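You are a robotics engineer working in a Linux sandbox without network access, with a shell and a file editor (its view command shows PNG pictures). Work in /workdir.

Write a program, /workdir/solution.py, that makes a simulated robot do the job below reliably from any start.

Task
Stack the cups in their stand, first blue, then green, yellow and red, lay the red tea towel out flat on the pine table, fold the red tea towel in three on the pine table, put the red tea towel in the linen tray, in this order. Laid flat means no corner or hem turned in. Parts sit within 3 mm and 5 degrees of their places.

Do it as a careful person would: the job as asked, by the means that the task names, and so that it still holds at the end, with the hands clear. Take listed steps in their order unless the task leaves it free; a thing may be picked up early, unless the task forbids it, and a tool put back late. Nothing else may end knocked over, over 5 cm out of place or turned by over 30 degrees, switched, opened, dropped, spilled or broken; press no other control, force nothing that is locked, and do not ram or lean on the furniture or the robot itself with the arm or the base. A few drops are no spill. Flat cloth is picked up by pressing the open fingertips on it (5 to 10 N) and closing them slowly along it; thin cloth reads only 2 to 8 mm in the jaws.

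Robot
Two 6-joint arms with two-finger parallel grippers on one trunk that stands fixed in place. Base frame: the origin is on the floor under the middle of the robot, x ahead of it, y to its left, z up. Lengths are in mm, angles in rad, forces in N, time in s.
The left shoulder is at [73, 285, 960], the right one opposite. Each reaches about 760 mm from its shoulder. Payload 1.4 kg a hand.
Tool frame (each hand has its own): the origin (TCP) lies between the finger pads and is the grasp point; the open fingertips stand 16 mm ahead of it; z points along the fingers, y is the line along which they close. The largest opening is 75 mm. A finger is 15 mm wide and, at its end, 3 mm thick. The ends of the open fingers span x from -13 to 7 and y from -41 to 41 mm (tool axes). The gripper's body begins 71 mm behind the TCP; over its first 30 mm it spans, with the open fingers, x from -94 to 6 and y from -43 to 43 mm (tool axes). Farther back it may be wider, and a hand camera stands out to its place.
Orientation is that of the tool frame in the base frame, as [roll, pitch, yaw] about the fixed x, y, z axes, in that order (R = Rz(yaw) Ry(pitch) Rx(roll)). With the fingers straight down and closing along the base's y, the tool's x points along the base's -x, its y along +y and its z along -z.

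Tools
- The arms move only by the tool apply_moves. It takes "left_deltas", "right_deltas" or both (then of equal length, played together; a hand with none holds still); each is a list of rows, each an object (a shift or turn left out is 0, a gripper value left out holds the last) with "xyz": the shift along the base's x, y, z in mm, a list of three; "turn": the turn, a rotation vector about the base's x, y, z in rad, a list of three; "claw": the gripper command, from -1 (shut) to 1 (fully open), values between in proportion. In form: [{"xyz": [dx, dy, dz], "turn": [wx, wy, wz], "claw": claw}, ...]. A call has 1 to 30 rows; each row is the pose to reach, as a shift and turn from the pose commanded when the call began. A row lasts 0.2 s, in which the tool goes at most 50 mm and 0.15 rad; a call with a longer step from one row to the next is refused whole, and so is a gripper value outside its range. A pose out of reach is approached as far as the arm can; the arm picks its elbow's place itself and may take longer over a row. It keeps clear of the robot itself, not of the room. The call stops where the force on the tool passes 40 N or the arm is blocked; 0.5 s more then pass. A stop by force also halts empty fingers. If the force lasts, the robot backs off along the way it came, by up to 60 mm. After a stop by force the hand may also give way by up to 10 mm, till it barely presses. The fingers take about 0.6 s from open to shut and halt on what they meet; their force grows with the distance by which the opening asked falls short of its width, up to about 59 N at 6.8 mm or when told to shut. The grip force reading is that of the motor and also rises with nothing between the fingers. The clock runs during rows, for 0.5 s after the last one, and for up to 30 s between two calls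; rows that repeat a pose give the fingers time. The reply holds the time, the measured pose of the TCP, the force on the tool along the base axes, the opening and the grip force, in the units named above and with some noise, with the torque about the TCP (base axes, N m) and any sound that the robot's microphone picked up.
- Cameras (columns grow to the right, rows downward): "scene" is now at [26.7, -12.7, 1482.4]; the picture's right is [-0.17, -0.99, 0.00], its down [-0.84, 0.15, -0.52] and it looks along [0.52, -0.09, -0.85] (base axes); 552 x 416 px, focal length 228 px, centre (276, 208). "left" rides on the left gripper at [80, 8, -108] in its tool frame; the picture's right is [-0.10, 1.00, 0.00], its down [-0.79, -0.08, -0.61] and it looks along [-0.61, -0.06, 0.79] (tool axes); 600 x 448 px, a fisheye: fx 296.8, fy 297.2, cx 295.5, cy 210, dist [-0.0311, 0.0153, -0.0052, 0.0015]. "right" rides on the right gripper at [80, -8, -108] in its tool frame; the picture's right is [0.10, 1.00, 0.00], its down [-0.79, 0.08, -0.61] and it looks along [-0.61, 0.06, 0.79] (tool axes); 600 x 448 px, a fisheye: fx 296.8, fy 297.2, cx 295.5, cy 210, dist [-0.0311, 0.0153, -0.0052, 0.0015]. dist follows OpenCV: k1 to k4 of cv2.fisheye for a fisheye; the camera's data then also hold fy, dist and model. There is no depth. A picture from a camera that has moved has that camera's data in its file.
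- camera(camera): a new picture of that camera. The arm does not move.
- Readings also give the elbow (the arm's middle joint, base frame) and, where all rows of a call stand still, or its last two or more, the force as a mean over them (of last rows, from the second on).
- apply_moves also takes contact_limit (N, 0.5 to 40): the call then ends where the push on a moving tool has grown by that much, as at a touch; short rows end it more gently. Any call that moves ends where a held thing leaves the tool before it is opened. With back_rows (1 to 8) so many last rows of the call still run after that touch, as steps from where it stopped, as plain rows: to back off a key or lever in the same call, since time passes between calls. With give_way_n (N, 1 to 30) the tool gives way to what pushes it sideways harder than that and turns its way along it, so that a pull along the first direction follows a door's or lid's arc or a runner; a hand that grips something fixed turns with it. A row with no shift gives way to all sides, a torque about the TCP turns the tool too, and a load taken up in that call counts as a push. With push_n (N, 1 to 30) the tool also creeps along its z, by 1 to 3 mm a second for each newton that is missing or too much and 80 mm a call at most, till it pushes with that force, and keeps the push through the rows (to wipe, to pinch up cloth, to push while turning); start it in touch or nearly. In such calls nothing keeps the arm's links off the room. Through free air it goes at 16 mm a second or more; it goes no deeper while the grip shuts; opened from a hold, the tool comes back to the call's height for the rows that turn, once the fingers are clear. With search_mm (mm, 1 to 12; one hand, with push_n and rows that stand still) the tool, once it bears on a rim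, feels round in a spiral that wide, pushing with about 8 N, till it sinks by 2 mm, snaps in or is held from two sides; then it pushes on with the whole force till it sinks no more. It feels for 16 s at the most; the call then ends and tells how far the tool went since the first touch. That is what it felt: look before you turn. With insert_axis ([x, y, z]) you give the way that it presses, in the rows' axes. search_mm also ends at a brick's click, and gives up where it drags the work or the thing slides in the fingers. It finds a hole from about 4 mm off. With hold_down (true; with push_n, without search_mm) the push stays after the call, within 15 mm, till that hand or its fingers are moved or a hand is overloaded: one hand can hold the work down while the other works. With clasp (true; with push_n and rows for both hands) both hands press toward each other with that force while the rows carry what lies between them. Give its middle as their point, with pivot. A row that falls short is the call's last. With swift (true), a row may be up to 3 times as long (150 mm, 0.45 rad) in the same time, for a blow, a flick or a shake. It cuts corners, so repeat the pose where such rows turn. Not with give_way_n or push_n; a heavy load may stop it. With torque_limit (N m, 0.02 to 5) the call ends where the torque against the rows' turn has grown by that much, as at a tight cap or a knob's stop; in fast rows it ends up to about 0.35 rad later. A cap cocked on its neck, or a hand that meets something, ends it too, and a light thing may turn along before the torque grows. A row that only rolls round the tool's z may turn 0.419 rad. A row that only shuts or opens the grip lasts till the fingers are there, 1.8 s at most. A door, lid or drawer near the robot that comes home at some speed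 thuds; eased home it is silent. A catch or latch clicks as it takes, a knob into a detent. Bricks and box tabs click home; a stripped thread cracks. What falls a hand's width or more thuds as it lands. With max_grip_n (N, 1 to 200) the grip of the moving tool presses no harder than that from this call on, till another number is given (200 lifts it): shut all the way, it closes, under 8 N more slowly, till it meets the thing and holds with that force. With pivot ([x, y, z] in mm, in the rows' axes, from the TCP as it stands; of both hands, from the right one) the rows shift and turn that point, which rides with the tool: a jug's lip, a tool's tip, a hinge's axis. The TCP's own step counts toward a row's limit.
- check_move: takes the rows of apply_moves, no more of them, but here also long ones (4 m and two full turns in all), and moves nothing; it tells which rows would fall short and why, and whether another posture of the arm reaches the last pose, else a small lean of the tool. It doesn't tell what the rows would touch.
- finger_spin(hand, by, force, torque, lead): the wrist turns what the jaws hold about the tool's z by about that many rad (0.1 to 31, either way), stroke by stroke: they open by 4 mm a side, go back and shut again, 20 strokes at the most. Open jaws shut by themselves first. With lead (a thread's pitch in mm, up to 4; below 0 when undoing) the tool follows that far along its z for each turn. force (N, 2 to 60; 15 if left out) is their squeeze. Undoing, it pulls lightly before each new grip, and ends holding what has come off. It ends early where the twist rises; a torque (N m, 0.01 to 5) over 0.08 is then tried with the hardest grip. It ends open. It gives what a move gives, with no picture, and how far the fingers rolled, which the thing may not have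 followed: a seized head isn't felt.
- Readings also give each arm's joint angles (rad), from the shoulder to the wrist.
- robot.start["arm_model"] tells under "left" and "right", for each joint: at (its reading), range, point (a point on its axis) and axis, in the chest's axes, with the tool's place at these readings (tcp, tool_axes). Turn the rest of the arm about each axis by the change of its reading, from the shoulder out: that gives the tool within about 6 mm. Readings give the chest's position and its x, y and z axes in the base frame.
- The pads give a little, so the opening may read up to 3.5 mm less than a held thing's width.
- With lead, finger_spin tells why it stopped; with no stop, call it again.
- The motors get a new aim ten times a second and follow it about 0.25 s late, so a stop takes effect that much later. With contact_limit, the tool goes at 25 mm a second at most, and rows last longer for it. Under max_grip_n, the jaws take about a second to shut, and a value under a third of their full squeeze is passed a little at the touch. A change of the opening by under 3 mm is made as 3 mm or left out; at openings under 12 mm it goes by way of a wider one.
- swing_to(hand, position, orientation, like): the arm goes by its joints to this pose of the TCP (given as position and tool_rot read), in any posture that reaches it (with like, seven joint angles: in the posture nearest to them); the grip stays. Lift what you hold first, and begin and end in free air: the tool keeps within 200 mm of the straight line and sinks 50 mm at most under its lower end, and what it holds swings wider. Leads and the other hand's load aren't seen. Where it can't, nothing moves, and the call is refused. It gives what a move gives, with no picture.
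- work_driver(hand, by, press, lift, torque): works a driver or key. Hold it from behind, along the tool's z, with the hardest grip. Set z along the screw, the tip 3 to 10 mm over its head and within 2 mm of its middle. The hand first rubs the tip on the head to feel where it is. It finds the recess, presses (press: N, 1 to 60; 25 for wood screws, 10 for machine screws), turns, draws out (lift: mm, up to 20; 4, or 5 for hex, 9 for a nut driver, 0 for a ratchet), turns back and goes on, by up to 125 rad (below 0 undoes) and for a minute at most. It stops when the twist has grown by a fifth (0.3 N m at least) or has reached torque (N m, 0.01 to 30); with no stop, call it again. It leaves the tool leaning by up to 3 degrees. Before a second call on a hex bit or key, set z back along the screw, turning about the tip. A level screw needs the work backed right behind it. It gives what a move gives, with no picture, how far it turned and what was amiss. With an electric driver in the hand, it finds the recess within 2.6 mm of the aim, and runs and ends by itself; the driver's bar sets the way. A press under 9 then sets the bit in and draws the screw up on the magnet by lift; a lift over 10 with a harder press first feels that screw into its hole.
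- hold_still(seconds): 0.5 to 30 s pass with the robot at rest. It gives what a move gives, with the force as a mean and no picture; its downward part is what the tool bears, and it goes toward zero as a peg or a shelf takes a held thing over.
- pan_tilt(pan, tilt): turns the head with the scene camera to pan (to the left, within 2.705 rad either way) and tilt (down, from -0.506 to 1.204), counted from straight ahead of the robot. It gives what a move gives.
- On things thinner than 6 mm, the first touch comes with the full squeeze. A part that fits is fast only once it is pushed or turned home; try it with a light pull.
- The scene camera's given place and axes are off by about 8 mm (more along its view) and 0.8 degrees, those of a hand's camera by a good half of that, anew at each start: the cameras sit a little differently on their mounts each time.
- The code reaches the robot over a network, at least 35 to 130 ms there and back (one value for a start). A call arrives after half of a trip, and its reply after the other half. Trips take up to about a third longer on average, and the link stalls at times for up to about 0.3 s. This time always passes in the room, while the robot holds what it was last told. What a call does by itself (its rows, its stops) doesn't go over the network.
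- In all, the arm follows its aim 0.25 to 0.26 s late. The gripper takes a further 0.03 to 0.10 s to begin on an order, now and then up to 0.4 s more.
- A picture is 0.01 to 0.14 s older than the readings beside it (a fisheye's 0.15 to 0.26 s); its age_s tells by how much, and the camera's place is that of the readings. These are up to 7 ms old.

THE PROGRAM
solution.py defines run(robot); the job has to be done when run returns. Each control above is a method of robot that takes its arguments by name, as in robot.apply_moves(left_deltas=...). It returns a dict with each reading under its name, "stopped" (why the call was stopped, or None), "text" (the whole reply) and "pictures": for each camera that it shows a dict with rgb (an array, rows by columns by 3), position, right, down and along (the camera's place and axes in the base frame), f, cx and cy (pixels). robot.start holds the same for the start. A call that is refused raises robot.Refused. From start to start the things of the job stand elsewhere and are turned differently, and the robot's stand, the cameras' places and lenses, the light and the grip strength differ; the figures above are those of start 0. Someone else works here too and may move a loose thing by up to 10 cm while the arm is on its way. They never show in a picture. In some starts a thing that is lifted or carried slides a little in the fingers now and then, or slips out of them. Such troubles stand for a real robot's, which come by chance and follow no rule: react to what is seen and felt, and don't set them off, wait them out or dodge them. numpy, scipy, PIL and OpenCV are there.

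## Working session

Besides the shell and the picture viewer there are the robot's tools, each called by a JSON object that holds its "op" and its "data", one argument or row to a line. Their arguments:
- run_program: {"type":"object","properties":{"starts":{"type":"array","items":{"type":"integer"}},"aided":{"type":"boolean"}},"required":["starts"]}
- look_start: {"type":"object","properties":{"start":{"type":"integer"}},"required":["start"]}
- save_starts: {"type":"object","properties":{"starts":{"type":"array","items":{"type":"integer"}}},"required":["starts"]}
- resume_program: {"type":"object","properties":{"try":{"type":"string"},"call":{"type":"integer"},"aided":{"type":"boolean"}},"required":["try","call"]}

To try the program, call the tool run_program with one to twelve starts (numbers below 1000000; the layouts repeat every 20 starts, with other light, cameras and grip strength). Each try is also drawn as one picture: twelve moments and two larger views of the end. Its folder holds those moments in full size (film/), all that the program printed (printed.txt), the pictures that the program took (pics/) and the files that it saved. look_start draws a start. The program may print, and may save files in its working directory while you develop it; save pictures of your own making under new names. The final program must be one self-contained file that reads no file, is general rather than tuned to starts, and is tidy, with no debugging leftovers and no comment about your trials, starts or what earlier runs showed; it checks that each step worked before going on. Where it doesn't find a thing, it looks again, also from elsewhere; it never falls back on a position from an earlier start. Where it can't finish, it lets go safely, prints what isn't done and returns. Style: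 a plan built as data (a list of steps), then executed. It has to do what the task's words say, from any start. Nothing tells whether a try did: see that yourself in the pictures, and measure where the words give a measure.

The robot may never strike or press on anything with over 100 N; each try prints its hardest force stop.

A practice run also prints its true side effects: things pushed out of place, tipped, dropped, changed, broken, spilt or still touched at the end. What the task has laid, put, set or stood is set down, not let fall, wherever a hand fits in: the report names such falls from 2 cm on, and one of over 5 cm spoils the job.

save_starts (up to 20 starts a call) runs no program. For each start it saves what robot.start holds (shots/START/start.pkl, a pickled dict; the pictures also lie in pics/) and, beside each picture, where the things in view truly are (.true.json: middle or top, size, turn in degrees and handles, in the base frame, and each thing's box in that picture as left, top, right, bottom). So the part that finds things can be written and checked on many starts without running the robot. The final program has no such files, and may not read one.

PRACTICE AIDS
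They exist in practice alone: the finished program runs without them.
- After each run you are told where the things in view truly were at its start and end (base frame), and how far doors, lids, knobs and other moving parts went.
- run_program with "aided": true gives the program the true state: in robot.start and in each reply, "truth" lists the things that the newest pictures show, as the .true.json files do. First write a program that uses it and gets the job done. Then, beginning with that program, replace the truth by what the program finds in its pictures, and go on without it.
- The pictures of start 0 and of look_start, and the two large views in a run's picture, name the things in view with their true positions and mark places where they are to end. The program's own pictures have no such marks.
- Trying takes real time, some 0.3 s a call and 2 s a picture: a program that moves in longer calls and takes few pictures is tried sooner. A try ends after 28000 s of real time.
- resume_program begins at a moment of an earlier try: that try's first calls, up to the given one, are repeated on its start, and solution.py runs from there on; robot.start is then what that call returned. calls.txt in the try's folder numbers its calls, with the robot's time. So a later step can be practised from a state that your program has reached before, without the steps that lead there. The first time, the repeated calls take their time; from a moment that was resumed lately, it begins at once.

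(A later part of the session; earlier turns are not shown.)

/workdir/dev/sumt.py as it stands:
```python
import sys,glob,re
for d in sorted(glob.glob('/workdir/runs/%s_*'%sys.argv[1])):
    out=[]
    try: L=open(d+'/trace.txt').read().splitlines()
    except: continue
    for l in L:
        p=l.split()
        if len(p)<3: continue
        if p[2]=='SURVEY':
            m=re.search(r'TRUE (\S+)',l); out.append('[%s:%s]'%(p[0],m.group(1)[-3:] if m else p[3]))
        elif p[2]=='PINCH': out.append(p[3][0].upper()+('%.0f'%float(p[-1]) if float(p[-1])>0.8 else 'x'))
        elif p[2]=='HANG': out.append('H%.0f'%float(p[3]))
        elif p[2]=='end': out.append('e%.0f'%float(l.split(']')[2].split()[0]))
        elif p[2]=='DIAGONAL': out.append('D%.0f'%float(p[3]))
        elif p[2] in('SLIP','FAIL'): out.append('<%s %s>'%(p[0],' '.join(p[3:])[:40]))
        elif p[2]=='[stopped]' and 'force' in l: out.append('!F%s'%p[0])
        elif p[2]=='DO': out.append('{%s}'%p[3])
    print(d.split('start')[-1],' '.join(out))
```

{"op": "run_program", "data": {
  "starts": [140,141,142,143,144,145,146,147,148,149,150,151],
  "aided": true
}}

```text
start 140: the program ran to its end; ended at 1500 s after 657 calls; force stops 0; side effects: tea towel is still touched; picture: runs/039_start140/film.png
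truly, at the start (base frame, mm): wire cup stand middle [656.0, -487.0, 815.0], turned 39.0 degrees; stacking cup middle [338.0, -213.0, 763.0], turned 86.0 degrees; stacking cup middle [354.0, -429.0, 771.0], turned -179.0 degrees; stacking cup middle [563.0, -304.0, 763.0], turned -60.0 degrees; stacking cup middle [480.0, -477.0, 771.0], turned -153.0 degrees; red tea towel middle [451.0, -102.0, 758.0], its own corners [[479.0, -13.0, 745.0], [389.0, -134.0, 741.0], [410.0, -197.0, 757.0], [550.0, -56.0, 742.0]], 22% lying open; pine table top [514.0, -120.0, 740.0], turned -90.0 degrees; linen tray top [480.0, 245.0, 746.0], turned -90.0 degrees; draining board middle [419.0, -491.0, 744.0], turned -99.0 degrees; linen tray middle [480.0, 245.0, 757.0], turned -90.0 degrees
truly, at the end (base frame, mm): wire cup stand middle [659.0, -487.0, 815.0], turned 39.0 degrees; stacking cup middle [653.0, -481.0, 769.0], turned 132.0 degrees; stacking cup middle [655.0, -480.0, 808.0], turned 127.0 degrees; stacking cup middle [655.0, -481.0, 847.0], turned 127.0 degrees; stacking cup middle [655.0, -482.0, 886.0], turned 128.0 degrees; red tea towel middle [331.0, -26.0, 1025.0], its own corners [[364.0, 111.0, 814.0], [336.0, 67.0, 1224.0], [366.0, -127.0, 1230.0], [353.0, -139.0, 810.0]], 11% lying open; pine table top [514.0, -120.0, 740.0], turned -90.0 degrees; linen tray top [480.0, 245.0, 746.0], turned -90.0 degrees
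truly, parts that move: door lever turns from 0 (shut) to 40 (open) degrees: -0 at the start, -0 to -0 on the way, -0 at the end; door turns from 0 (shut) to 100 (open) degrees: 0 at the start, 0 to 0 on the way, 0 at the end
TIME LIMIT

start 141: the program ran to its end; ended at 624 s after 315 calls; force stops 0; side effects: none; picture: runs/039_start141/film.png
truly, at the start (base frame, mm): wire cup stand middle [584.0, -292.0, 815.0], turned -85.0 degrees; stacking cup middle [560.0, -541.0, 763.0], turned 75.0 degrees; stacking cup middle [360.0, -438.0, 771.0], turned -97.0 degrees; stacking cup middle [348.0, -219.0, 763.0], turned -78.0 degrees; stacking cup middle [417.0, -575.0, 771.0], turned -61.0 degrees; red tea towel middle [453.0, -111.0, 760.0], its own corners [[510.0, -26.0, 741.0], [383.0, -110.0, 742.0], [388.0, -172.0, 771.0], [549.0, -113.0, 743.0]], 19% lying open; pine table top [514.0, -120.0, 740.0], turned -90.0 degrees; linen tray top [480.0, 245.0, 746.0], turned -90.0 degrees; draining board middle [399.0, -489.0, 744.0], turned -97.0 degrees; linen tray middle [480.0, 245.0, 757.0], turned -90.0 degrees
truly, at the end (base frame, mm): wire cup stand middle [584.0, -292.0, 815.0], turned -85.0 degrees; stacking cup middle [574.0, -292.0, 769.0], turned -174.0 degrees; stacking cup middle [574.0, -292.0, 808.0], turned -174.0 degrees; stacking cup middle [576.0, -293.0, 847.0], turned -174.0 degrees; stacking cup middle [577.0, -293.0, 886.0], turned -173.0 degrees; red tea towel middle [485.0, 252.0, 749.0], its own corners [[628.0, 338.0, 764.0], [632.0, 193.0, 763.0], [345.0, 164.0, 747.0], [341.0, 326.0, 747.0]], 36% lying open; pine table top [514.0, -120.0, 740.0], turned -90.0 degrees; linen tray top [480.0, 245.0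, 746.0], turned -90.0 degrees; draining board middle [399.0, -489.0, 744.0], turned -97.0 degrees; linen tray middle [480.0, 245.0, 757.0], turned -90.0 degrees; door middle [-100.0, 672.0, 999.0], turned to 0.0 degrees (shut 0.0, open 100.0)
truly, parts that move: door lever turns from 0 (shut) to 40 (open) degrees: -0 at the start, -0 to -0 on the way, -0 at the end; door turns from 0 (shut) to 100 (open) degrees: 0 at the start, 0 to 0 on the way, 0 at the end
undone []

start 142: the program ran to its end; ended at 1060 s after 532 calls; force stops 0; side effects: none; picture: runs/039_start142/film.png
truly, at the start (base frame, mm): wire cup stand middle [507.0, -183.0, 815.0], turned 107.0 degrees; stacking cup middle [319.0, -455.0, 771.0], turned 127.0 degrees; stacking cup middle [600.0, -392.0, 763.0], turned -85.0 degrees; stacking cup middle [423.0, -471.0, 771.0], turned 23.0 degrees; stacking cup middle [335.0, -236.0, 763.0], turned 112.0 degrees; red tea towel middle [495.0, -53.0, 759.0], its own corners [[491.0, 53.0, 741.0], [442.0, -93.0, 742.0], [469.0, -147.0, 761.0], [581.0, -10.0, 741.0]], 19% lying open; linen tray top [480.0, 345.0, 746.0], turned -90.0 degrees; draining board middle [385.0, -407.0, 744.0], turned -94.0 degrees; linen tray middle [480.0, 345.0, 757.0], turned -90.0 degrees
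truly, at the end (base frame, mm): wire cup stand middle [524.0, -178.0, 815.0], turned 107.0 degrees; stacking cup middle [516.0, -181.0, 770.0], turned -160.0 degrees; stacking cup middle [513.0, -181.0, 809.0], turned -162.0 degrees; stacking cup middle [515.0, -180.0, 854.0], turned -164.0 degrees; stacking cup middle [508.0, -183.0, 892.0], turned -164.0 degrees; red tea towel middle [490.0, 354.0, 752.0], its own corners [[347.0, 434.0, 749.0], [354.0, 277.0, 759.0], [636.0, 278.0, 747.0], [641.0, 438.0, 760.0]], 37% lying open; pine table top [514.0, -20.0, 740.0], turned -90.0 degrees; linen tray top [480.0, 345.0, 746.0], turned -90.0 degrees; draining board middle [371.0, -413.0, 744.0], turned -95.0 degrees; linen tray middle [480.0, 345.0, 757.0], turned -90.0 degrees
truly, parts that move: door lever turns from 0 (shut) to 40 (open) degrees: -0 at the start, -0 to -0 on the way, -0 at the end
undone []

start 143: the program ran to its end; ended at 1011 s after 524 calls; force stops 0; side effects: none; picture: runs/039_start143/film.png
truly, at the start (base frame, mm): wire cup stand middle [585.0, -213.0, 815.0], turned 6.0 degrees; stacking cup middle [626.0, -438.0, 763.0], turned 98.0 degrees; stacking cup middle [317.0, -261.0, 771.0], turned 91.0 degrees; stacking cup middle [393.0, -275.0, 771.0], turned 79.0 degrees; stacking cup middle [342.0, -465.0, 766.0], turned -150.0 degrees; red tea towel middle [465.0, 46.0, 759.0], its own corners [[496.0, 134.0, 742.0], [419.0, 9.0, 741.0], [422.0, -50.0, 750.0], [565.0, 83.0, 741.0]], 21% lying open; pine table top [515.0, 30.0, 740.0], turned -90.0 degrees; linen tray top [480.0, 395.0, 746.0], turned -90.0 degrees; draining board middle [385.0, -348.0, 744.0], turned -93.0 degrees
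truly, at the end (base frame, mm): wire cup stand middle [585.0, -213.0, 815.0], turned 6.0 degrees; stacking cup middle [574.0, -215.0, 769.0], turned -174.0 degrees; stacking cup middle [576.0, -215.0, 808.0], turned -174.0 degrees; stacking cup middle [577.0, -214.0, 847.0], turned -174.0 degrees; stacking cup middle [578.0, -215.0, 886.0], turned -170.0 degrees; red tea towel middle [472.0, 405.0, 751.0], its own corners [[618.0, 472.0, 747.0], [608.0, 356.0, 761.0], [349.0, 322.0, 749.0], [338.0, 464.0, 747.0]], 33% lying open; pine table top [515.0, 30.0, 740.0], turned -90.0 degrees; linen tray top [480.0, 395.0, 746.0], turned -90.0 degrees; draining board middle [385.0, -348.0, 744.0], turned -93.0 degrees; linen tray middle [480.0, 395.0, 757.0], turned -90.0 degrees
truly, parts that move: door lever turns from 0 (shut) to 40 (open) degrees: -0 at the start, -0 to -0 on the way, -0 at the end
undone []

start 144: the program ran to its end; ended at 1501 s after 649 calls; force stops 0; side effects: none; picture: runs/039_start144/film.png
truly, at the start (base frame, mm): wire cup stand middle [653.0, -339.0, 815.0], turned 175.0 degrees; stacking cup middle [337.0, -196.0, 763.0], turned 143.0 degrees; stacking cup middle [446.0, -375.0, 771.0], turned 102.0 degrees; stacking cup middle [488.0, -266.0, 766.0], turned 36.0 degrees; stacking cup middle [353.0, -466.0, 771.0], turned -88.0 degrees; red tea towel middle [476.0, -12.0, 760.0], its own corners [[496.0, 87.0, 741.0], [420.0, -32.0, 741.0], [436.0, -105.0, 757.0], [564.0, 36.0, 741.0]], 20% lying open; pine table top [515.0, -20.0, 740.0], turned -90.0 degrees; linen tray top [480.0, 345.0, 746.0], turned -90.0 degrees; draining board middle [388.0, -377.0, 744.0], turned -91.0 degrees; linen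 tray middle [480.0, 345.0, 757.0], turned -90.0 degrees
truly, at the end (base frame, mm): wire cup stand middle [655.0, -338.0, 815.0], turned 175.0 degrees; stacking cup middle [646.0, -338.0, 771.0], turned 177.0 degrees; stacking cup middle [645.0, -338.0, 810.0], turned 179.0 degrees; stacking cup middle [643.0, -337.0, 849.0], turned 175.0 degrees; stacking cup middle [640.0, -338.0, 887.0], turned -177.0 degrees; red tea towel middle [512.0, 10.0, 744.0], its own corners [[682.0, -100.0, 741.0], [299.0, -122.0, 741.0], [313.0, 153.0, 755.0], [712.0, 111.0, 741.0]], 86% lying open; pine table top [515.0, -20.0, 740.0], turned -90.0 degrees; linen tray top [480.0, 345.0, 746.0], turned -90.0 degrees; linen tray middle [480.0, 345.0, 757.0], turned -90.0 degrees; draining board middle [388.0, -377.0, 744.0], turned -91.0 degrees
truly, parts that move: door lever turns from 0 (shut) to 40 (open) degrees: -0 at the start, -0 to -0 on the way, -0 at the end
TIME LIMIT

start 145: the program ran to its end; ended at 697 s after 327 calls; force stops 0; side effects: none; picture: runs/039_start145/film.png
truly, at the start (base frame, mm): wire cup stand middle [583.0, -280.0, 815.0], turned -154.0 degrees; stacking cup middle [470.0, -340.0, 763.0], turned 113.0 degrees; stacking cup middle [522.0, -453.0, 763.0], turned 26.0 degrees; stacking cup middle [347.0, -243.0, 771.0], turned -148.0 degrees; stacking cup middle [355.0, -410.0, 771.0], turned 168.0 degrees; red tea towel middle [482.0, -101.0, 759.0], its own corners [[526.0, -6.0, 745.0], [411.0, -110.0, 742.0], [418.0, -186.0, 750.0], [580.0, -92.0, 741.0]], 24% lying open; linen tray top [430.0, 295.0, 746.0], turned -90.0 degrees; draining board middle [358.0, -326.0, 744.0], turned -98.0 degrees;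 linen tray middle [430.0, 295.0, 757.0], turned -90.0 degrees
truly, at the end (base frame, mm): wire cup stand middle [584.0, -280.0, 815.0], turned -154.0 degrees; stacking cup middle [576.0, -284.0, 769.0], turned -154.0 degrees; stacking cup middle [577.0, -284.0, 808.0], turned -154.0 degrees; stacking cup middle [577.0, -283.0, 847.0], turned -154.0 degrees; stacking cup middle [578.0, -282.0, 886.0], turned -154.0 degrees; red tea towel middle [428.0, 300.0, 751.0], its own corners [[575.0, 388.0, 755.0], [565.0, 229.0, 750.0], [277.0, 225.0, 747.0], [281.0, 379.0, 748.0]], 37% lying open; pine table top [464.0, -70.0, 740.0], turned -90.0 degrees; linen tray top [430.0, 295.0, 746.0], turned -90.0 degrees; draining board middle [358.0, -326.0, 744.0], turned -98.0 degrees; linen tray middle [430.0, 295.0, 757.0], turned -90.0 degrees
truly, parts that move: door lever turns from 0 (shut) to 40 (open) degrees: -0 at the start, -0 to -0 on the way, -0 at the end
undone []

start 146: the program ran to its end; ended at 1505 s after 742 calls; force stops 0; side effects: tea towel is still touched; picture: runs/039_start146/film.png
truly, at the start (base frame, mm): wire cup stand middle [649.0, -268.0, 815.0], turned 66.0 degrees; stacking cup middle [502.0, -448.0, 769.0], turned -170.0 degrees; stacking cup middle [476.0, -196.0, 763.0], turned -94.0 degrees; stacking cup middle [365.0, -250.0, 763.0], turned 12.0 degrees; stacking cup middle [327.0, -461.0, 771.0], turned -47.0 degrees; red tea towel middle [455.0, 44.0, 759.0], its own corners [[442.0, 134.0, 741.0], [408.0, -15.0, 741.0], [466.0, -57.0, 771.0], [538.0, 122.0, 741.0]], 23% lying open; pine table top [514.0, -20.0, 740.0], turned -90.0 degrees; linen tray top [480.0, 345.0, 746.0], turned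 -90.0 degrees; draining board middle [394.0, -392.0, 744.0], turned -84.0 degrees; linen tray middle [480.0, 345.0, 757.0], turned -90.0 degrees
truly, at the end (base frame, mm): wire cup stand middle [649.0, -268.0, 815.0], turned 66.0 degrees; stacking cup middle [562.0, -419.0, 776.0], turned -105.0 degrees; stacking cup middle [509.0, -137.0, 763.0], turned 180.0 degrees; stacking cup middle [365.0, -250.0, 763.0], turned 12.0 degrees; stacking cup middle [327.0, -461.0, 771.0], turned -47.0 degrees; red tea towel middle [379.0, 73.0, 775.0], its own corners [[512.0, -74.0, 741.0], [302.0, -30.0, 850.0], [300.0, 187.0, 861.0], [554.0, 196.0, 750.0]], 56% lying open; linen tray top [480.0, 345.0, 746.0], turned -90.0 degrees; linen tray middle [480.0, 345.0, 757.0], turned -90.0 degrees; draining board middle [394.0, -392.0, 744.0], turned -84.0 degrees
truly, parts that move: door lever turns from 0 (shut) to 40 (open) degrees: -0 at the start, -0 to -0 on the way, -0 at the end
Could not stack the blue cup: the blue cup could not be stacked
undone ['stack the blue cup', 'stack the green cup', 'stack the yellow cup', 'stack the red cup', 'lay the towel out flat', 'fold the towel in three', 'put the towel in the tray']
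TIME LIMIT

start 147: the program ran to its end; ended at 718 s after 359 calls; force stops 0; side effects: none; picture: runs/039_start147/film.png
truly, at the start (base frame, mm): wire cup stand middle [619.0, -316.0, 815.0], turned -160.0 degrees; stacking cup middle [458.0, -422.0, 766.0], turned -70.0 degrees; stacking cup middle [285.0, -241.0, 771.0], turned -52.0 degrees; stacking cup middle [344.0, -433.0, 769.0], turned 43.0 degrees; stacking cup middle [559.0, -122.0, 763.0], turned 108.0 degrees; red tea towel middle [441.0, -3.0, 759.0], its own corners [[476.0, 97.0, 741.0], [379.0, -28.0, 742.0], [389.0, -88.0, 752.0], [526.0, 7.0, 742.0]], 18% lying open; pine table top [465.0, 30.0, 740.0], turned -90.0 degrees; linen tray top [430.0, 395.0, 746.0], turned -90.0 degrees; draining board middle [345.0, -325.0, 744.0], turned -90.0 degrees; linen tray middle [430.0, 395.0, 757.0], turned -90.0 degrees
truly, at the end (base frame, mm): wire cup stand middle [621.0, -316.0, 815.0], turned -158.0 degrees; stacking cup middle [612.0, -320.0, 769.0], turned -160.0 degrees; stacking cup middle [613.0, -321.0, 808.0], turned -159.0 degrees; stacking cup middle [614.0, -321.0, 847.0], turned -158.0 degrees; stacking cup middle [613.0, -321.0, 886.0], turned -159.0 degrees; red tea towel middle [441.0, 399.0, 750.0], its own corners [[589.0, 337.0, 769.0], [588.0, 480.0, 748.0], [309.0, 479.0, 747.0], [297.0, 331.0, 754.0]], 34% lying open; pine table top [465.0, 30.0, 740.0], turned -90.0 degrees; linen tray top [430.0, 395.0, 746.0], turned -90.0 degrees; draining board middle [344.0, -325.0, 744.0], turned -90.0 degrees; linen tray middle [430.0, 395.0, 757.0], turned -90.0 degrees
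truly, parts that move: door lever turns from 0 (shut) to 40 (open) degrees: -0 at the start, -0 to -0 on the way, -0 at the end
undone []

start 148: the program ran to its end; ended at 1501 s after 710 calls; force stops 0; side effects: tea towel is still touched; picture: runs/039_start148/film.png
truly, at the start (base frame, mm): wire cup stand middle [548.0, -327.0, 815.0], turned 0.0 degrees; stacking cup middle [508.0, -497.0, 771.0], turned 162.0 degrees; stacking cup middle [362.0, -233.0, 763.0], turned 93.0 degrees; stacking cup middle [406.0, -426.0, 771.0], turned 160.0 degrees; stacking cup middle [392.0, -532.0, 771.0], turned 76.0 degrees; red tea towel middle [476.0, -110.0, 760.0], its own corners [[513.0, -18.0, 741.0], [416.0, -124.0, 741.0], [418.0, -183.0, 761.0], [569.0, -102.0, 742.0]], 19% lying open; pine table top [514.0, -120.0, 740.0], turned -90.0 degrees; linen tray top [480.0, 245.0, 746.0], turned -90.0 degrees; draining board middle [467.0, -494.0, 744.0], turned -100.0 degrees; linen tray middle [480.0, 245.0, 757.0], turned -90.0 degrees
truly, at the end (base frame, mm): wire cup stand middle [542.0, -326.0, 815.0], turned -14.0 degrees; stacking cup middle [533.0, -324.0, 769.0], turned 173.0 degrees; stacking cup middle [534.0, -323.0, 808.0], turned 166.0 degrees; stacking cup middle [536.0, -323.0, 847.0], turned 165.0 degrees; stacking cup middle [536.0, -323.0, 886.0], turned 158.0 degrees; red tea towel middle [333.0, -31.0, 1038.0], its own corners [[372.0, -143.0, 1238.0], [351.0, -161.0, 825.0], [344.0, 102.0, 826.0], [358.0, 75.0, 1226.0]], 11% lying open; pine table top [514.0, -120.0, 740.0], turned -90.0 degrees; linen tray top [480.0, 247.0, 746.0], turned -90.0 degrees
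truly, parts that move: door lever turns from 0 (shut) to 40 (open) degrees: -0 at the start, -0 to -0 on the way, -0 at the end; door turns from 0 (shut) to 100 (open) degrees: 0 at the start, 0 to 0 on the way, 0 at the end
TIME LIMIT

start 149: the program ran to its end; ended at 1501 s after 844 calls; force stops 0; side effects: tea towel is still touched; picture: runs/039_start149/film.png
truly, at the start (base frame, mm): wire cup stand middle [539.0, -207.0, 815.0], turned -79.0 degrees; stacking cup middle [617.0, -365.0, 763.0], turned -149.0 degrees; stacking cup middle [279.0, -212.0, 763.0], turned -41.0 degrees; stacking cup middle [371.0, -215.0, 766.0], turned 134.0 degrees; stacking cup middle [294.0, -393.0, 771.0], turned 155.0 degrees; red tea towel middle [443.0, -34.0, 761.0], its own corners [[472.0, 60.0, 741.0], [373.0, -61.0, 742.0], [386.0, -118.0, 759.0], [523.0, -18.0, 741.0]], 21% lying open; pine table top [465.0, 30.0, 740.0], turned -90.0 degrees; linen tray top [430.0, 395.0, 746.0], turned -90.0 degrees; draining board middle [344.0, -333.0, 744.0], turned -84.0 degrees; linen tray middle [430.0, 395.0, 757.0], turned -90.0 degrees
truly, at the end (base frame, mm): wire cup stand middle [545.0, -207.0, 815.0], turned -78.0 degrees; stacking cup middle [536.0, -209.0, 769.0], turned -169.0 degrees; stacking cup middle [534.0, -209.0, 808.0], turned -169.0 degrees; stacking cup middle [539.0, -208.0, 854.0], turned -168.0 degrees; stacking cup middle [494.0, -397.0, 763.0], turned 168.0 degrees; red tea towel middle [365.0, 220.0, 758.0], its own corners [[425.0, -49.0, 743.0], [440.0, 368.0, 747.0], [263.0, 392.0, 775.0], [445.0, 213.0, 741.0]], 30% lying open; pine table top [465.0, 30.0, 740.0], turned -90.0 degrees; linen tray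 top [430.0, 395.0, 746.0], turned -90.0 degrees; linen tray middle [430.0, 395.0, 757.0], turned -90.0 degrees; draining board middle [339.0, -333.0, 744.0], turned -84.0 degrees
truly, parts that move: door lever turns from 0 (shut) to 40 (open) degrees: -0 at the start, -0 to -0 on the way, -0 at the end
Could not stack the red cup: the red cup could not be stacked
undone ['stack the red cup', 'lay the towel out flat', 'fold the towel in three', 'put the towel in the tray']
Could not fold the towel in three: the towel is not folded in three
TIME LIMIT

start 150: the program ran to its end; ended at 1501 s after 703 calls; force stops 0; side effects: tea towel is still touched; picture: runs/039_start150/film.png
truly, at the start (base frame, mm): wire cup stand middle [608.0, -219.0, 815.0], turned -148.0 degrees; stacking cup middle [590.0, -329.0, 763.0], turned -1.0 degrees; stacking cup middle [262.0, -282.0, 771.0], turned -129.0 degrees; stacking cup middle [493.0, -161.0, 763.0], turned 162.0 degrees; stacking cup middle [258.0, -383.0, 771.0], turned -170.0 degrees; red tea towel middle [467.0, 40.0, 758.0], its own corners [[482.0, 140.0, 741.0], [410.0, 10.0, 741.0], [428.0, -46.0, 759.0], [552.0, 83.0, 742.0]], 18% lying open; pine table top [465.0, 30.0, 740.0], turned -90.0 degrees; linen tray top [430.0, 395.0, 746.0], turned -90.0 degrees; draining board middle [336.0, -333.0, 744.0], turned -88.0 degrees; linen tray middle [430.0, 395.0, 757.0], turned -90.0 degrees
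truly, at the end (base frame, mm): wire cup stand middle [608.0, -219.0, 815.0], turned -149.0 degrees; stacking cup middle [599.0, -224.0, 769.0], turned -149.0 degrees; stacking cup middle [601.0, -223.0, 808.0], turned -149.0 degrees; stacking cup middle [601.0, -225.0, 847.0], turned -149.0 degrees; stacking cup middle [602.0, -223.0, 886.0], turned -149.0 degrees; red tea towel middle [597.0, 156.0, 851.0], its own corners [[455.0, 89.0, 770.0], [615.0, 191.0, 875.0], [593.0, 214.0, 927.0], [515.0, 144.0, 741.0]], 16% lying open; pine table top [465.0, 30.0, 740.0], turned -90.0 degrees; linen tray top [411.0, 396.0, 746.0], turned -90.0 degrees; linen tray middle [411.0, 396.0, 757.0], turned -90.0 degrees; draining board middle [336.0, -333.0, 744.0], turned -88.0 degrees
truly, parts that move: door lever turns from 0 (shut) to 40 (open) degrees: -0 at the start, -0 to -0 on the way, -0 at the end
Could not put the towel in the tray: the towel does not lie folded in the tray
TIME LIMIT

start 151: the program ran to its end; ended at 1502 s after 673 calls; force stops 0; side effects: tea towel is still touched; picture: runs/039_start151/film.png
truly, at the start (base frame, mm): wire cup stand middle [675.0, -100.0, 815.0], turned 167.0 degrees; stacking cup middle [679.0, -258.0, 763.0], turned 97.0 degrees; stacking cup middle [577.0, -351.0, 763.0], turned 8.0 degrees; stacking cup middle [503.0, -226.0, 771.0], turned 22.0 degrees; stacking cup middle [372.0, -207.0, 771.0], turned 22.0 degrees; red tea towel middle [480.0, 133.0, 758.0], its own corners [[474.0, 227.0, 741.0], [431.0, 89.0, 742.0], [471.0, 36.0, 758.0], [564.0, 210.0, 742.0]], 21% lying open; pine table top [515.0, 80.0, 740.0], turned -90.0 degrees; linen tray top [480.0, 445.0, 746.0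], turned -90.0 degrees; draining board middle [418.0, -288.0, 744.0], turned -112.0 degrees; linen tray middle [480.0, 445.0, 757.0], turned -90.0 degrees
truly, at the end (base frame, mm): wire cup stand middle [682.0, -98.0, 815.0], turned 165.0 degrees; stacking cup middle [673.0, -97.0, 769.0], turned 174.0 degrees; stacking cup middle [673.0, -95.0, 808.0], turned 162.0 degrees; stacking cup middle [673.0, -94.0, 847.0], turned 164.0 degrees; stacking cup middle [674.0, -95.0, 886.0], turned 168.0 degrees; red tea towel middle [416.0, 210.0, 1162.0], its own corners [[440.0, 203.0, 936.0], [433.0, 221.0, 1282.0], [402.0, 204.0, 1261.0], [375.0, 230.0, 977.0]], 8% lying open; pine table top [515.0, 80.0, 740.0], turned -90.0 degrees; linen tray top [478.0, 463.0, 746.0], turned -96.0 degrees
truly, parts that move: door lever turns from 0 (shut) to 40 (open) degrees: -0 at the start, -0 to -0 on the way, -0 at the end
Could not fold the towel in three: the towel is not folded in three
TIME LIMIT
```

```bash
cd /workdir; python3 dev/sumt.py 039
```

```text
140 <32 the yellow cup is not where it was> <58 the fingers missed the yellow cup> [206:.22] {crown} L3 [218:.23] R2 [228:.25] L2 D470 [247:.39] e337 {crown} L3 [259:.26] R9 [269:.17] L4 D350 [286:.25] R5 D401 [303:.38] e109 {crown} L2 [315:.34] R4 [325:.21] L2 D374 [343:.31] R2 D440 [361:.49] e339 {crown} L2 [373:.38] R3 [383:.22] L3 D467 [402:.42] e338 {crown} L3 [414:.27] R2 [424:.25] L3 D462 [443:.48] e265 {crown} L2 [455:.29] R3 [465:.16] L4 D346 [482:.18] R3 D354 [499:.20] L2 D418 [516:.49] e339 {crown} L2 [528:.34] Rx R2 [549:.30] L2 D384 [567:.30] R4 D488 [587:.44] e218 {crown} L2 [599:.40] R2 [609:.28] L2 D463 [628:.39] e273 {toward} L2 R3 H211 [647:.44] e257 {away} L3 R2 <658 time limit>
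141 [173:.19] {crown} L7 [185:.21] R2 [195:.16] L3 D306 [212:.26] R2 D457 [231:.58] e280 {toward} L2 R3 H223 [249:.63] e276 {away} L2 R2 H225 [269:.00] [270:.00] L2 R2 [296:.37] [297:.37] L5 [315:.36]
142 <44 the blue cup is not where it was> <131 the green cup is not seen on its seat> <205 the red cup does not go into the stand> [253:.19] {crown} L4 [265:.25] R2 [275:.28] L2 D485 [295:.46] e270 {crown} L3 [307:.30] R3 [317:.23] L4 D407 [334:.34] e247 {toward} L2 R2 H226 [354:.63] e278 {away} L2 R2 H216 [373:.96] e279 {mend} [382:.96] e282 {toward} L2 R2 H226 [401:.53] e277 {away} L3 R2 H222 [421:.97] e276 {toward} L3 R2 H225 [440:.53] e279 {away} L2 R3 H221 [460:.96] {mend} [469:.97] {mend} [478:.98] {mend} [487:.99] [488:.99] L2 R2 [514:.39] [515:.39] L4 [532:.37]
143 <32 the yellow cup is not where it was> <133 the yellow cup is not where it was> <160 the yellow cup is not where it was> <187 the yellow cup is not where it was> <214 the yellow cup is not where it was> [292:.21] {crown} L5 [304:.20] R3 [314:.20] L3 D440 [332:.28] {crown} L2 [344:.28] R2 [354:.36] L2 D436 [372:.47] e234 {toward} L2 R2 H231 [393:.66] e279 {away} L2 R2 H215 [412:.98] e280 {mend} [421:.98] e278 {mend} [430:.99] e276 {mend} [439:.99] e278 {mend} <439 the right hand has no room to pinch> [440:.99] e277 {toward} L2 R2 H227 [459:.58] e265 {away} L2 R2 H220 [479:.00] [480:.00] L2 R2 [506:.38] [507:.38] L4 [524:.33]
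144 [200:.20] {crown} L4 [212:.24] R2 [222:.37] L3 D490 [242:.28] {crown} L2 [254:.17] R2 [264:.22] L2 D384 [282:.38] R2 D465 [301:.59] e328 {crown} L2 [313:.34] R2 [323:.20] L2 D364 [340:.23] R2 D438 [358:.53] e222 {crown} L2 [370:.41] R2 [380:.28] L2 D492 [400:.45] e238 {toward} L2 R2 H208 [419:.46] e200 {crown} L2 [431:.19] R2 [441:.27] L3 D443 [459:.42] e206 {crown} L2 [471:.36] R2 [481:.27] L3 D392 [499:.19] R3 D363 [516:.17] L3 D346 <530 no two opposite corners were found> [537:.13] {crown} L8 [549:.29] R3 [559:.22] L2 D376 [577:.33] R3 D491 [597:.52] e249 {toward} L3 R2 H209 [616:.59] e251 {away} L3 R2 H188 [635:.94] e272 {mend} <650 time limit>
145 [157:.24] {crown} L3 [169:.21] R5 [179:.11] L3 <186 the right hand cannot reach [579. -63. 9> [192:.19] {crown} L3 [204:.21] Rx R2 [223:.39] L2 D492 [243:.46] e246 {toward} L2 R2 H236 [263:.65] e283 {away} L2 R2 H219 [282:.00] [283:.00] L2 R2 [309:.37] [310:.37] L4 [327:.37]
146 [84:.23] L4 [118:.17] L7 [152:.19] L8 [186:.15] L3 [220:.16] L6 [254:.16] L9 [288:.16] L7 [322:.17] L4 [356:.17] L5 [390:.17] L6 [424:.17] L5 [457:.14] {crown} L8 [469:.18] R2 [479:.18] L3 D296 [496:.23] R5 D387 [514:.17] L4 D361 <528 no two opposite corners were found> [535:.16] {crown} L6 [547:.19] R2 [557:.26] L2 D443 [575:.40] e320 {crown} L3 [587:.25] R2 [597:.31] L2 D499 [617:.53] e254 {toward} L3 R3 H205 [636:.62] e284 {away} L2 R2 H204 [655:.97] e284 {mend} <664 the left hand has no room to wipe> [668:.95] e273 {toward} L2 R2 H230 [692:.54] e234 {away} L2 R2 H186 [712:.90] e280 {mend} [728:.92] e281 {toward} L2 R2 H228 <743 time limit>
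147 <37 the fingers missed the blue cup> [191:.18] {crown} L4 [203:.26] R2 [213:.25] L2 D495 [233:.39] e338 {crown} L2 [245:.30] R2 [255:.23] L8 D493 [275:.47] e249 {toward} L2 R6 H206 [294:.68] e282 {away} L2 R3 H212 [313:.99] [314:.99] L2 R2 [340:.37] [341:.37] L4 [359:.34]
148 <32 the blue cup is not where it was> <57 the blue cup is not where it was> <80 the blue cup is not where it was> <128 the blue cup does not go into the stand> <216 the green cup is not where it was> [328:.19] {crown} L3 [340:.24] R4 [350:.17] L3 D330 [367:.17] R2 D392 [385:.21] L3 D392 <400 no two opposite corners were found> [407:.14] {crown} L4 [419:.28] R4 [429:.22] Lx L2 D444 [463:.42] e245 {toward} L2 R2 H211 [482:.50] e218 {crown} Lx L3 [504:.16] R6 [514:.12] <514 the left hand has no room to pinch> [521:.15] {crown} L7 [533:.21] R2 [543:.09] L3 <551 the right hand cannot reach [ 630. -111.> [557:.18] {crown} L8 [571:.38] R3 [581:.20] L3 D383 [599:.25] Rx R2 D435 [626:.58] e223 {toward} L2 R3 H178 [645:.60] e251 {away} L3 R2 H204 [665:.95] e277 {mend} [674:.98] e278 {mend} <676 the left hand has no room to wipe> [680:.98] e279 {toward} L2 R3 H220 [699:.57] e275 {away} L3 R2 H212 <711 time limit>
149 <174 the yellow cup is not where it was> <201 the yellow cup is not where it was> <228 the yellow cup is not where it was> <295 the stand is not where it was> <331 the stand is not where it was> <367 the stand is not where it was> <404 the stand is not where it was> <440 the red cup has slipped in the fingers> <476 the right hand was stopped on its way> <544 the red cup is not where it was> <582 the red cup is not where it was> <627 the stand is not where it was> [652:.21] {crown} L8 [664:.20] R2 [674:.26] L2 D460 [693:.47] e281 {toward} L3 R2 H227 [712:.56] e285 {away} L6 R9 H228 [732:.98] e287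 {mend} [741:.00] [742:.00] L2 R2 [768:.44] [769:.44] {crown} L3 [781:.25] R3 [791:.14] L2 D314 [810:.22] R3 D382 [828:.20] L4 D460 <845 time limit>
150 <45 the blue cup is not where it was> <68 the blue cup is not where it was> <115 the blue cup does not go into the stand> [251:.18] {crown} L3 [263:.27] R2 [273:.28] L4 D460 [292:.47] e253 {toward} L3 R3 H206 [311:.68] e285 {away} L2 R2 H216 [330:.99] e284 {mend} [346:.97] e276 {mend} [355:.98] e285 {mend} [364:.98] e285 {mend} [375:.98] [376:.98] L2 Rx R3 [414:.36] [415:.36] L4 [432:.31] [433:.31] {crown} L2 [445:.42] R3 [455:.25] L3 D461 [474:.51] e271 {toward} L2 R3 H207 [492:.67] e282 {away} L3 R3 H217 [511:.89] e250 {toward} L2 R3 H190 [530:.45] e212 {crown} L2 [542:.19] R4 [552:.20] L2 D465 [571:.37] e338 {crown} L2 [583:.40] Rx R2 [602:.23] L7 D355 [619:.19] R2 D359 [636:.28] L4 D337 <650 no two opposite corners were found> [657:.15] {crown} L6 [669:.25] R3 [679:.24] L5 D358 [696:.18] R3 <704 time limit>
151 <144 the red cup is not where it was> [192:.21] {crown} L4 [204:.22] R2 [215:.21] L2 D488 [235:.46] e339 {crown} L2 [247:.26] R4 [257:.18] L2 D432 [275:.46] e256 {toward} L2 R2 H235 [296:.43] e245 {away} <299 the towel is not where it was> [303:.43] e243 {away} L2 R2 H217 [324:.87] e262 {crown} L2 [336:.27] R2 [346:.27] L2 D464 [365:.48] e274 {toward} L2 R2 H221 [385:.56] e273 {away} L2 R2 H215 [405:.99] [406:.99] L2 R2 [431:.35] [432:.35] {crown} L3 [444:.26] R3 [454:.27] L2 D467 [473:.49] e260 {toward} L2 R4 H186 [491:.61] e280 {away} L2 R2 H213 [511:.96] e282 {toward} L2 R2 H213 [529:.44] e272 {away} L2 R3 H195 [548:.95] e280 {mend} [557:.97] e292 {mend} [566:.94] e252 {mend} [582:.93] e251 {mend} [598:.90] e246 {toward} L2 Rx Rx R2 H148 [639:.28] {crown} L2 [651:.36] R2 [661:.21] L2 D331 <674 time limit>
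```

```bash
cd /workdir; cat src/h_cups.py
```

```text
# ---------------------------------------------------------------- stacking the cups

HANDLE_GRIP = np.array([45.0, 0.0, 29.0]), tool(np.pi, deg(55))
HANDLE_OPENING, RELEASE_OPENING, HANDLE_BACK, BODY_GRIP_HEIGHT = 36.0, 22.0, 26.0, 33.0
HANDLE_WIDTHS, BODY_WIDTHS = (2.5, 10.0), (47.0, 59.0)
HOVER, CUP_GRIP_FORCE = STAND_HEIGHT + 12, 25.0


def claw_for(opening):
    return min(opening / 37.5 - 1, 1.0)


def pose_on(body, grip):
    """World pose of a grip that is given in a body's axes."""
    return body.world(grip[0]), body.axes @ grip[1]


def grip_of(body, pose):
    return body.local(pose[0]), body.axes.T @ pose[1]


def body_in(pose, grip):
    """Where a body is that a hand at this pose holds by this grip."""
    axes = pose[1] @ grip[1].T
    return Body(pose[0] - axes @ grip[0], axes)


def load_of(grip):
    return (CUP_HULL - grip[0]) @ grip[1]


class Stacker:
    """Puts cups into the stand. The wires leave room only for a cup held by its handle, so a cup
    whose handle is out of reach, or that stands in the hand's way, is first set down elsewhere."""

    def __init__(self, worker, shift_towel, hand="right"):
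        self.worker, self.rig, self.shift_towel = worker, worker.rig, shift_towel
        self.hand, self.arm = hand, worker.arms[hand]
        self.held = None

    @property
    def room(self):
        return self.worker.room

    @property
    def next_seat(self):
        return seat_height(len(self.room.stacked))

    def way_in_free(self, gap, heights):
        poses = [pose_on(self.room.seat(gap, height), HANDLE_GRIP) for height in (self.next_seat - 4, HOVER + 10)]
        poses += [shifted(pose, HANDLE_BACK * self.room.seat(gap, 0).axes[:, 0]) for pose in poses]
        return all(self.worker.fits(self.hand, pose, heights, hand_points(HANDLE_OPENING), 2.0) for pose in poses)

    def in_the_way(self, gap, colour):
        """The things that keep the hand from lowering this cup through a gap; None if it is out of reach."""
        loose, fixed = set(self.room.cups) - {colour} | {"towel"}, {"stand", colour}
        if not self.way_in_free(gap, self.room.heights(loose | fixed)):
            return None
        return [name for name in sorted(loose) if not self.way_in_free(gap, self.room.heights(loose - {name} | fixed, 12.0))]

    def choose_gap(self, colour):
        def cost(gap):
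            blocking = self.in_the_way(gap, colour)
            if blocking is None:
                return np.inf
            handle = self.room.seat(gap, 0).axes[:, 0]
            turn = abs(wrap(bearing(-handle) - bearing(self.room.stand.position - SHOULDER[self.hand])))
            unlike = any(other != gap for other in self.room.stacked.values())
            return 2 * turn + 0.5 * len(blocking) + 2 * ("towel" in blocking) + 3 * unlike

        gap = min(range(4), key=cost)
        if cost(gap) == np.inf:
            raise Failure("the stand is out of reach")
        return gap

    def handle_free(self, cup, heights):
        """Whether the hand can come at the cup's handle and lift it."""
        pose = pose_on(cup, HANDLE_GRIP)
        poses = pose, shifted(pose, HANDLE_BACK * cup.axes[:, 0]), shifted(pose, 130 * UP)
        return cup.tilt < deg(6) and all(
            self.worker.fits(self.hand, pose, heights, hand_points(HANDLE_OPENING), 5.0, 0.12) for pose in poses)

    def body_grips(self, cup, heights):
        """Grips from above that keep the fingers off the handle and have room, the best first."""
        grips = []
        for turn, lean in product(deg([-40, -25, -10, 10, 25, 40, 130, 145, 160, 180, 200, 215, 230]), deg([0, 12, 24, 36, 45])):
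            grip = BODY_GRIP_HEIGHT * UP, tool(turn, lean)
            if self.has_room(cup, grip, heights):
                grips.append((lean + 0.2 * np.abs(self.arm.solve(pose_on(cup, grip))[4:]).sum(), grip))
        return [grip for _, grip in sorted(grips, key=lambda entry: entry[0])]

    def edge_risk(self, spots):
        """How much of the table is lacking for a cup to tumble on, should it slip while it is lifted there."""
        return np.maximum(self.room.table.outside(spots + 90 * unit(level(SHOULDER[self.hand] - spots))) + 120, 0)

    def free_spots(self, colour, gap, wary=False):
        """Where a cup can stand flat and clear of the hand's way to the stand; the near and safe spots first."""
        room, seat = self.room, self.room.seat(gap, 0)
        spots = room.table.grid(20.0, 45.0).reshape(-1, 3)
        around = room.heights({colour}, 52.0, wary)[room.cells(spots)]
        if room.board:
            spots[room.board.outside(spots) < -32, 2] = BOARD_TOP
        along, aside = seat.local(spots)[:, :2].T
        free = (around <= spots[:, 2]) & (length(spots - seat.position) > 130)
        free &= (along < 0) | (along > 290) | (np.abs(aside) > 95)
        spots = spots[free & (length(level(spots - SHOULDER[self.hand])) < 580)]
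        return spots[np.argsort(length(spots - room.cups[colour].position) + 4 * self.edge_risk(spots))]

    def places(self, colour, gap, wary=False):
        """Ways to stand a cup on the free spots with its handle in reach."""
        spots, heights = self.free_spots(colour, gap, wary), self.room.heights({colour}, 12.0, wary)
        for turns in ((0, 25, -25), (50, -50, 75, -75)):
            for spot, turn in product(spots, deg(turns)):
                place = replace(self.room.cups[colour], position=spot, axes=rot_z(bearing(SHOULDER[self.hand] - spot) + turn))
                if self.handle_free(place, heights):
                    yield place

    def has_room(self, cup, grip, heights):
        pose = pose_on(cup, grip)
        return self.arm.reaches(shifted(pose, 50 * UP), 0.06) and self.worker.fits(self.hand, pose, heights, hand_points(75.0))

    def plan_move(self, colour, gap):
        """A grip on the cup's body and a place to stand it, or None."""
        cup, heights = self.room.cups[colour], self.room.heights({colour}, 12.0)
        if cup.toppled:
            return self.plan_righting(colour, gap, heights)
        grips = self.body_grips(cup, heights) or self.body_grips(cup, self.room.heights({colour}, 4.0))
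        return first((grip, place) for place in (self.places(colour, gap) if grips else ())
                     for grip in grips if self.has_room(place, grip, heights))

    def plan_righting(self, colour, gap, heights):
        """A grip across a toppled cup, and a place where the hand, leaning the other way, leaves it
        with its mouth about a quarter turn higher. None if there is no room for that."""
        cup, close = self.room.cups[colour], self.room.heights({colour}, 4.0)
        yaws = [bearing(cup.axes[:, 2])] if cup.lying else cup.yaw + deg([125, -125, 0, 40, -40])
        spots = self.free_spots(colour, gap)[:40:3]
        for swing, yaw, way, lean in product(deg([90, 78, 66, 0]), yaws, (1, -1), deg([45, 35, 25, 15, 5])):
            axes = tool(yaw + (way < 0) * np.pi, -way * lean)
            grip = grip_of(cup, (cup.world(CUP_MIDDLE) - 5 * axes[:, 2], axes))
            for spot, turn in product(spots if self.has_room(cup, grip, close) else (), deg([0, 45, -45, 90, -90])):
                axes = tool(bearing(spot - SHOULDER[self.hand]) + turn, way * (swing - lean)) @ grip[1].T
                place = Cup(spot - level(axes @ CUP_MIDDLE) - (CUP_BODY @ axes[2]).min() * UP, axes)
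                if self.has_room(place, grip, heights):
                    return grip, place
        return None

    def see_cup(self, colour, doubt, from_above=False):
        """Measures a cup anew with the hand's camera; from above, its handle too."""
        view, old = self.rig.look(self.hand), self.room.cups[colour]
        fit = fit_cup(old, colour, view, doubt, 0.1) if doubt else fit_side(old, colour, view)
        cup = Cup(fit.position, fit.axes, fit.match, old.votes)
        cup = cup.voted(handle_scores(fit, view)) if from_above else cup
        trace("see", colour, view, old, cup, cup.sure)
        if cup.match < 0.55:
            raise Slip("the %s cup is not where it was" % colour)
        self.room.cups[colour] = cup if cup.tilt > deg(5) else upright(cup)
        return self.room.cups[colour]

    def look_over(self, colour):
        """Looks down on a cup from several sides, till it is clear where its handle points."""
        cup, heights = self.room.cups[colour], self.room.heights((), 16.0)
        for turn in bearing(cup.position - SHOULDER[self.hand]) + deg([0, 55, -55]):
            poses = ((cup.position + 110 * UP, tool(turn, lean)) for lean in deg([0, 12, 24, 36]))
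            pose = not cup.sure and first(pose for pose in poses if self.worker.fits(self.hand, pose, heights, hand_points(75.0)))
            if pose:
                self.worker.travel(self.hand, pose, 1.0)
                cup = self.see_cup(colour, 18.0, True)

    def shut(self, colour, grip, widths):
        """Shuts the fingers on a cup and makes sure that they hold it."""
        opening = self.worker.grip(self.hand, -1.0, CUP_GRIP_FORCE)
        trace("shut", opening, grip[0])
        if not widths[0] < opening < widths[1]:
            raise Slip("the fingers missed the %s cup" % colour)
        self.held = colour, grip, widths

    def let_go(self):
        """Opens the hand and takes it up; a leaning hand first backs off."""
        self.held = None
        self.worker.grip(self.hand, max(self.arm.claw, claw_for(self.arm.opening + 30)))
        pose = self.arm.pose
        if pose[1][2, 2] > -np.cos(deg(48)):
            pose = shifted(pose, -HANDLE_BACK * unit(level(pose[1][:, 2])))
        self.rig.move(self.hand, pose, shifted(pose, 55 * UP), step=14.0)

    def set_down(self, place, hover):
        """Carries the held cup low to a place, and stands it there."""
        colour, grip, _ = self.held
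        pose = pose_on(place, grip)
        self.worker.travel(self.hand, shifted(pose, hover * UP), without={colour}, load=load_of(grip), wary=hover > 30)
        self.room.cups[colour] = place
        self.rig.move(self.hand, shifted(pose, -3 * UP), step=7.0, free=False)
        trace("down", self.arm.opening, self.arm.pose[0] - pose[0])
        self.let_go()

    def clear(self):
        """Stands a cup that is still held on a free spot, and takes the hand away."""
        if self.held and self.held[2][0] < self.arm.opening < self.held[2][1]:
            colour, _, widths = self.held
            gap = min(range(4), key=lambda gap: self.room.seat(gap, 0).axes[0, 0])
            place = widths == HANDLE_WIDTHS and first(self.places(colour, gap, wary=True))
            try:
                self.set_down(place or self.room.cups[colour], 45.0)
            except Slip:
                self.let_go()
        elif self.arm.claw < 0:
            self.let_go()
        self.worker.park()

    def move_cup(self, colour, grip, place):
        planned = self.room.cups[colour]
        self.worker.travel(self.hand, shifted(pose_on(planned, grip), 55 * UP), 1.0)
        cup = self.see_cup(colour, 12.0, True)
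        if length(turn_of(cup.axes @ planned.axes.T)) > deg(15):
            return
        pose = pose_on(cup, grip)
        if not self.rig.move(self.hand, shifted(pose, 40 * UP), pose, step=14.0):
            raise Slip("the hand was stopped over the %s cup" % colour)
        self.rig.settle(self.hand, 2.5, 1)
        self.shut(colour, grip_of(cup, self.arm.pose), BODY_WIDTHS)
        self.set_down(replace(place, votes=cup.votes), 22.0)
        if cup.toppled:
            self.worker.search()
        else:
            self.see_cup(colour, 10.0, True)

    def take_handle(self, colour):
        """Pinches the cup's handle and lifts it."""
        def before(cup):
            return shifted(pose_on(upright(cup), HANDLE_GRIP), HANDLE_BACK * heading(cup.yaw))

        self.worker.travel(self.hand, shifted(before(self.room.cups[colour]), 115 * UP), 1.0)
        pose = before(self.see_cup(colour, 12.0))
        self.rig.move(self.hand, shifted(pose, 80 * UP), pose, step=20.0, claw=claw_for(HANDLE_OPENING))
        cup = upright(self.see_cup(colour, 0.0))
        self.rig.move(self.hand, pose_on(cup, HANDLE_GRIP), step=8.0)
        self.rig.settle(self.hand, 2.0, 2)
        self.shut(colour, (cup.local(self.arm.pose[0]) * [1, 0, 1], HANDLE_GRIP[1]), HANDLE_WIDTHS)
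        self.rig.move(self.hand, shifted(self.arm.pose, 30 * UP), step=10.0)

    def see_held(self, view):
        """The held cup as the picture shows it, for it may have slid or tipped in the fingers."""
        colour, (point, axes), _ = self.held
        fits = []
        for pitch in deg([0, 9, -9, 20, -20]):
            guess = body_in(view.tool, (point, rot([0, pitch, 0]) @ axes))
            fits.append(fit_body(guess, np.r_[2.5, 1.5, 2.0, 0.03, 0.05, 1e-4], [view], cup_marks(colour), (6.0, 3.0, 1.5), point))
            if fits[-1].match > 0.85:
                break
        cup = max(fits, key=lambda fit: fit.match)
        tipped = length(turn_of(grip_of(cup, view.tool)[1] @ axes.T))
        trace("held", cup.match, grip_of(cup, view.tool)[0], np.degrees(turn_of(grip_of(cup, view.tool)[1] @ axes.T)), len(fits))
        if cup.match < 0.5 or tipped > deg(8):
            raise Slip("the %s cup has slipped in the fingers" % colour)
        return cup

    def see_stand(self, view, held, gap, doubt):
        """Measures the stand by its wires; returns how far off it was. With cups in it the picture
        tells little about its distance."""
        pile, seat = list(self.room.pile().items()), self.room.seat(gap, 0)
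        hidden = [held.world(CUP_BODY)] + [cup.world(CUP_MOUTH) for _, cup in pile[-1:]]
        shifts = box(np.arange(-doubt, doubt + 0.1, 1.5), np.arange(-doubt, doubt + 0.1, 0.5), [0])
        stand = fit_wires(seat, [view], hidden, shifts, deg([0.0] if pile else np.arange(-5, 5.1, 1.25)))
        off = seat.local(stand.position)
        trace("both", "", view, held, held, self.room.stand, stand, off)
        gone = any(shows_cup([view], colour, cup.position) is False for colour, cup in pile[-1:])
        if gone or stand.match < 0.17 or abs(off[1]) > 7:
            raise Slip("the stand is not where it was")
        change = [np.clip(off[0] / 2, -2, 2), off[1], 0] if pile else off
        self.room.stand = Body(seat.world(change), stand.axes @ rot_z(-gap * np.pi / 2))
        return length(off)

    def insert(self, gap):
        """Lowers the held cup between the wires till it bears on its seat, lets go, and looks whether it sits there."""
        def over(height, back=0.0):
            seat = self.room.seat(gap, height)
            return shifted(pose_on(seat, grip), back * seat.axes[:, 0])

        def miss(height):
            return self.room.seat(gap, height).local(body_in(self.arm.pose, grip).position)

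        (colour, grip, _), lowest = self.held, self.next_seat
        self.worker.travel(self.hand, over(HOVER + 10), without={colour}, load=load_of(grip))
        for doubt in (9.0, 6.0, 3.0):
            view = self.rig.look(self.hand)
            held = self.see_held(view)
            off = self.see_stand(view, held, gap, doubt)
            grip = grip_of(held, view.tool)
            aside = self.room.seat(gap, 0).local(held.position)[:2]
            self.rig.move(self.hand, over(HOVER), step=8.0)
            if off < 3.5 and length(aside) < 3.5:
                break
        for height in sorted({max(HOVER - 40, lowest + 13), lowest + 13}, reverse=True):
            moved = self.rig.move(self.hand, over(height), step=9.0)
            if moved and height == lowest + 13:
                self.rig.settle(self.hand, 1.5, 2)
            trace("lower", height, miss(height), self.arm.force)
            if not moved or length(miss(height)) > 7.5 or self.arm.opening < HANDLE_WIDTHS[0]:
                self.rig.move(self.hand, over(HOVER + 10), step=9.0, free=False)
                raise Slip("the %s cup does not go into the stand" % colour)
        for height in (lowest + 4, lowest - 1):
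            moved = self.rig.move(self.hand, over(height), step=4.0, free=False)
            trace("lower", height, miss(height), self.arm.force)
            if not moved or miss(height)[2] > 2.5:
                break
        self.held = None
        self.worker.grip(self.hand, claw_for(RELEASE_OPENING))
        self.rig.move(self.hand, over(height, HANDLE_BACK), over(lowest + 60, HANDLE_BACK + 20), step=12.0)
        view, seat = self.rig.look(self.hand), self.room.seat(gap, lowest)
        cup = fit_side(seat, colour, view)
        trace("see", colour, view, seat, cup, seat.local(cup.position))
        self.rig.move(self.hand, over(HOVER + 10, HANDLE_BACK + 20), step=20.0, claw=1.0)
        if cup.match < 0.35 or abs(cup.position[2] - seat.position[2]) > 8:
            raise Slip("the %s cup is not seen on its seat" % colour)
        self.room.stacked[colour] = gap
        del self.room.cups[colour]

    def advance(self, colour):
        """Does the next thing that brings this cup into the stand."""
        gap = self.choose_gap(colour)
        blocking = self.in_the_way(gap, colour)
        name = "towel" if "towel" in blocking else (blocking + [colour])[0]
        trace("ADVANCE", colour, gap, blocking)
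        if name != "towel":
            self.look_over(name)
        cup, move = self.room.cups[colour], name != "towel" and self.plan_move(name, gap)
        safer = move and self.edge_risk(move[1].position) < self.edge_risk(cup.position) - 40
        if name == colour and not safer and self.handle_free(cup, self.room.heights({colour})):
            self.take_handle(colour)
            self.insert(gap)
        elif move:
            self.move_cup(name, *move)
        else:
            self.make_room(name, gap)

    def make_room(self, name, gap):
        """Moves a cup that stands close to the named thing or, without one, the towel."""
        cups = self.room.cups
        for colour in cups if name in cups else ():
            if colour != name and length(cups[colour].position - cups[name].position) < 110:
                self.look_over(colour)
                move = self.plan_move(colour, gap)
                if move and length(move[1].position - cups[name].position) > 110:
                    return self.move_cup(colour, *move)
        self.worker.park()
        return self.shift_towel()

    def stack(self, colour):
        for _ in range(14):
            self.worker.park()
            if colour not in self.room.stacked and not self.worker.all_in_place():
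                self.worker.search()
            try:
                if colour not in self.room.stacked:
                    self.advance(colour)
            except Slip as slip:
                trace("SLIP", slip)
                self.clear()
                self.worker.search()
            if colour in self.room.stacked:
                return
        raise Failure("the %s cup could not be stacked" % colour)
```

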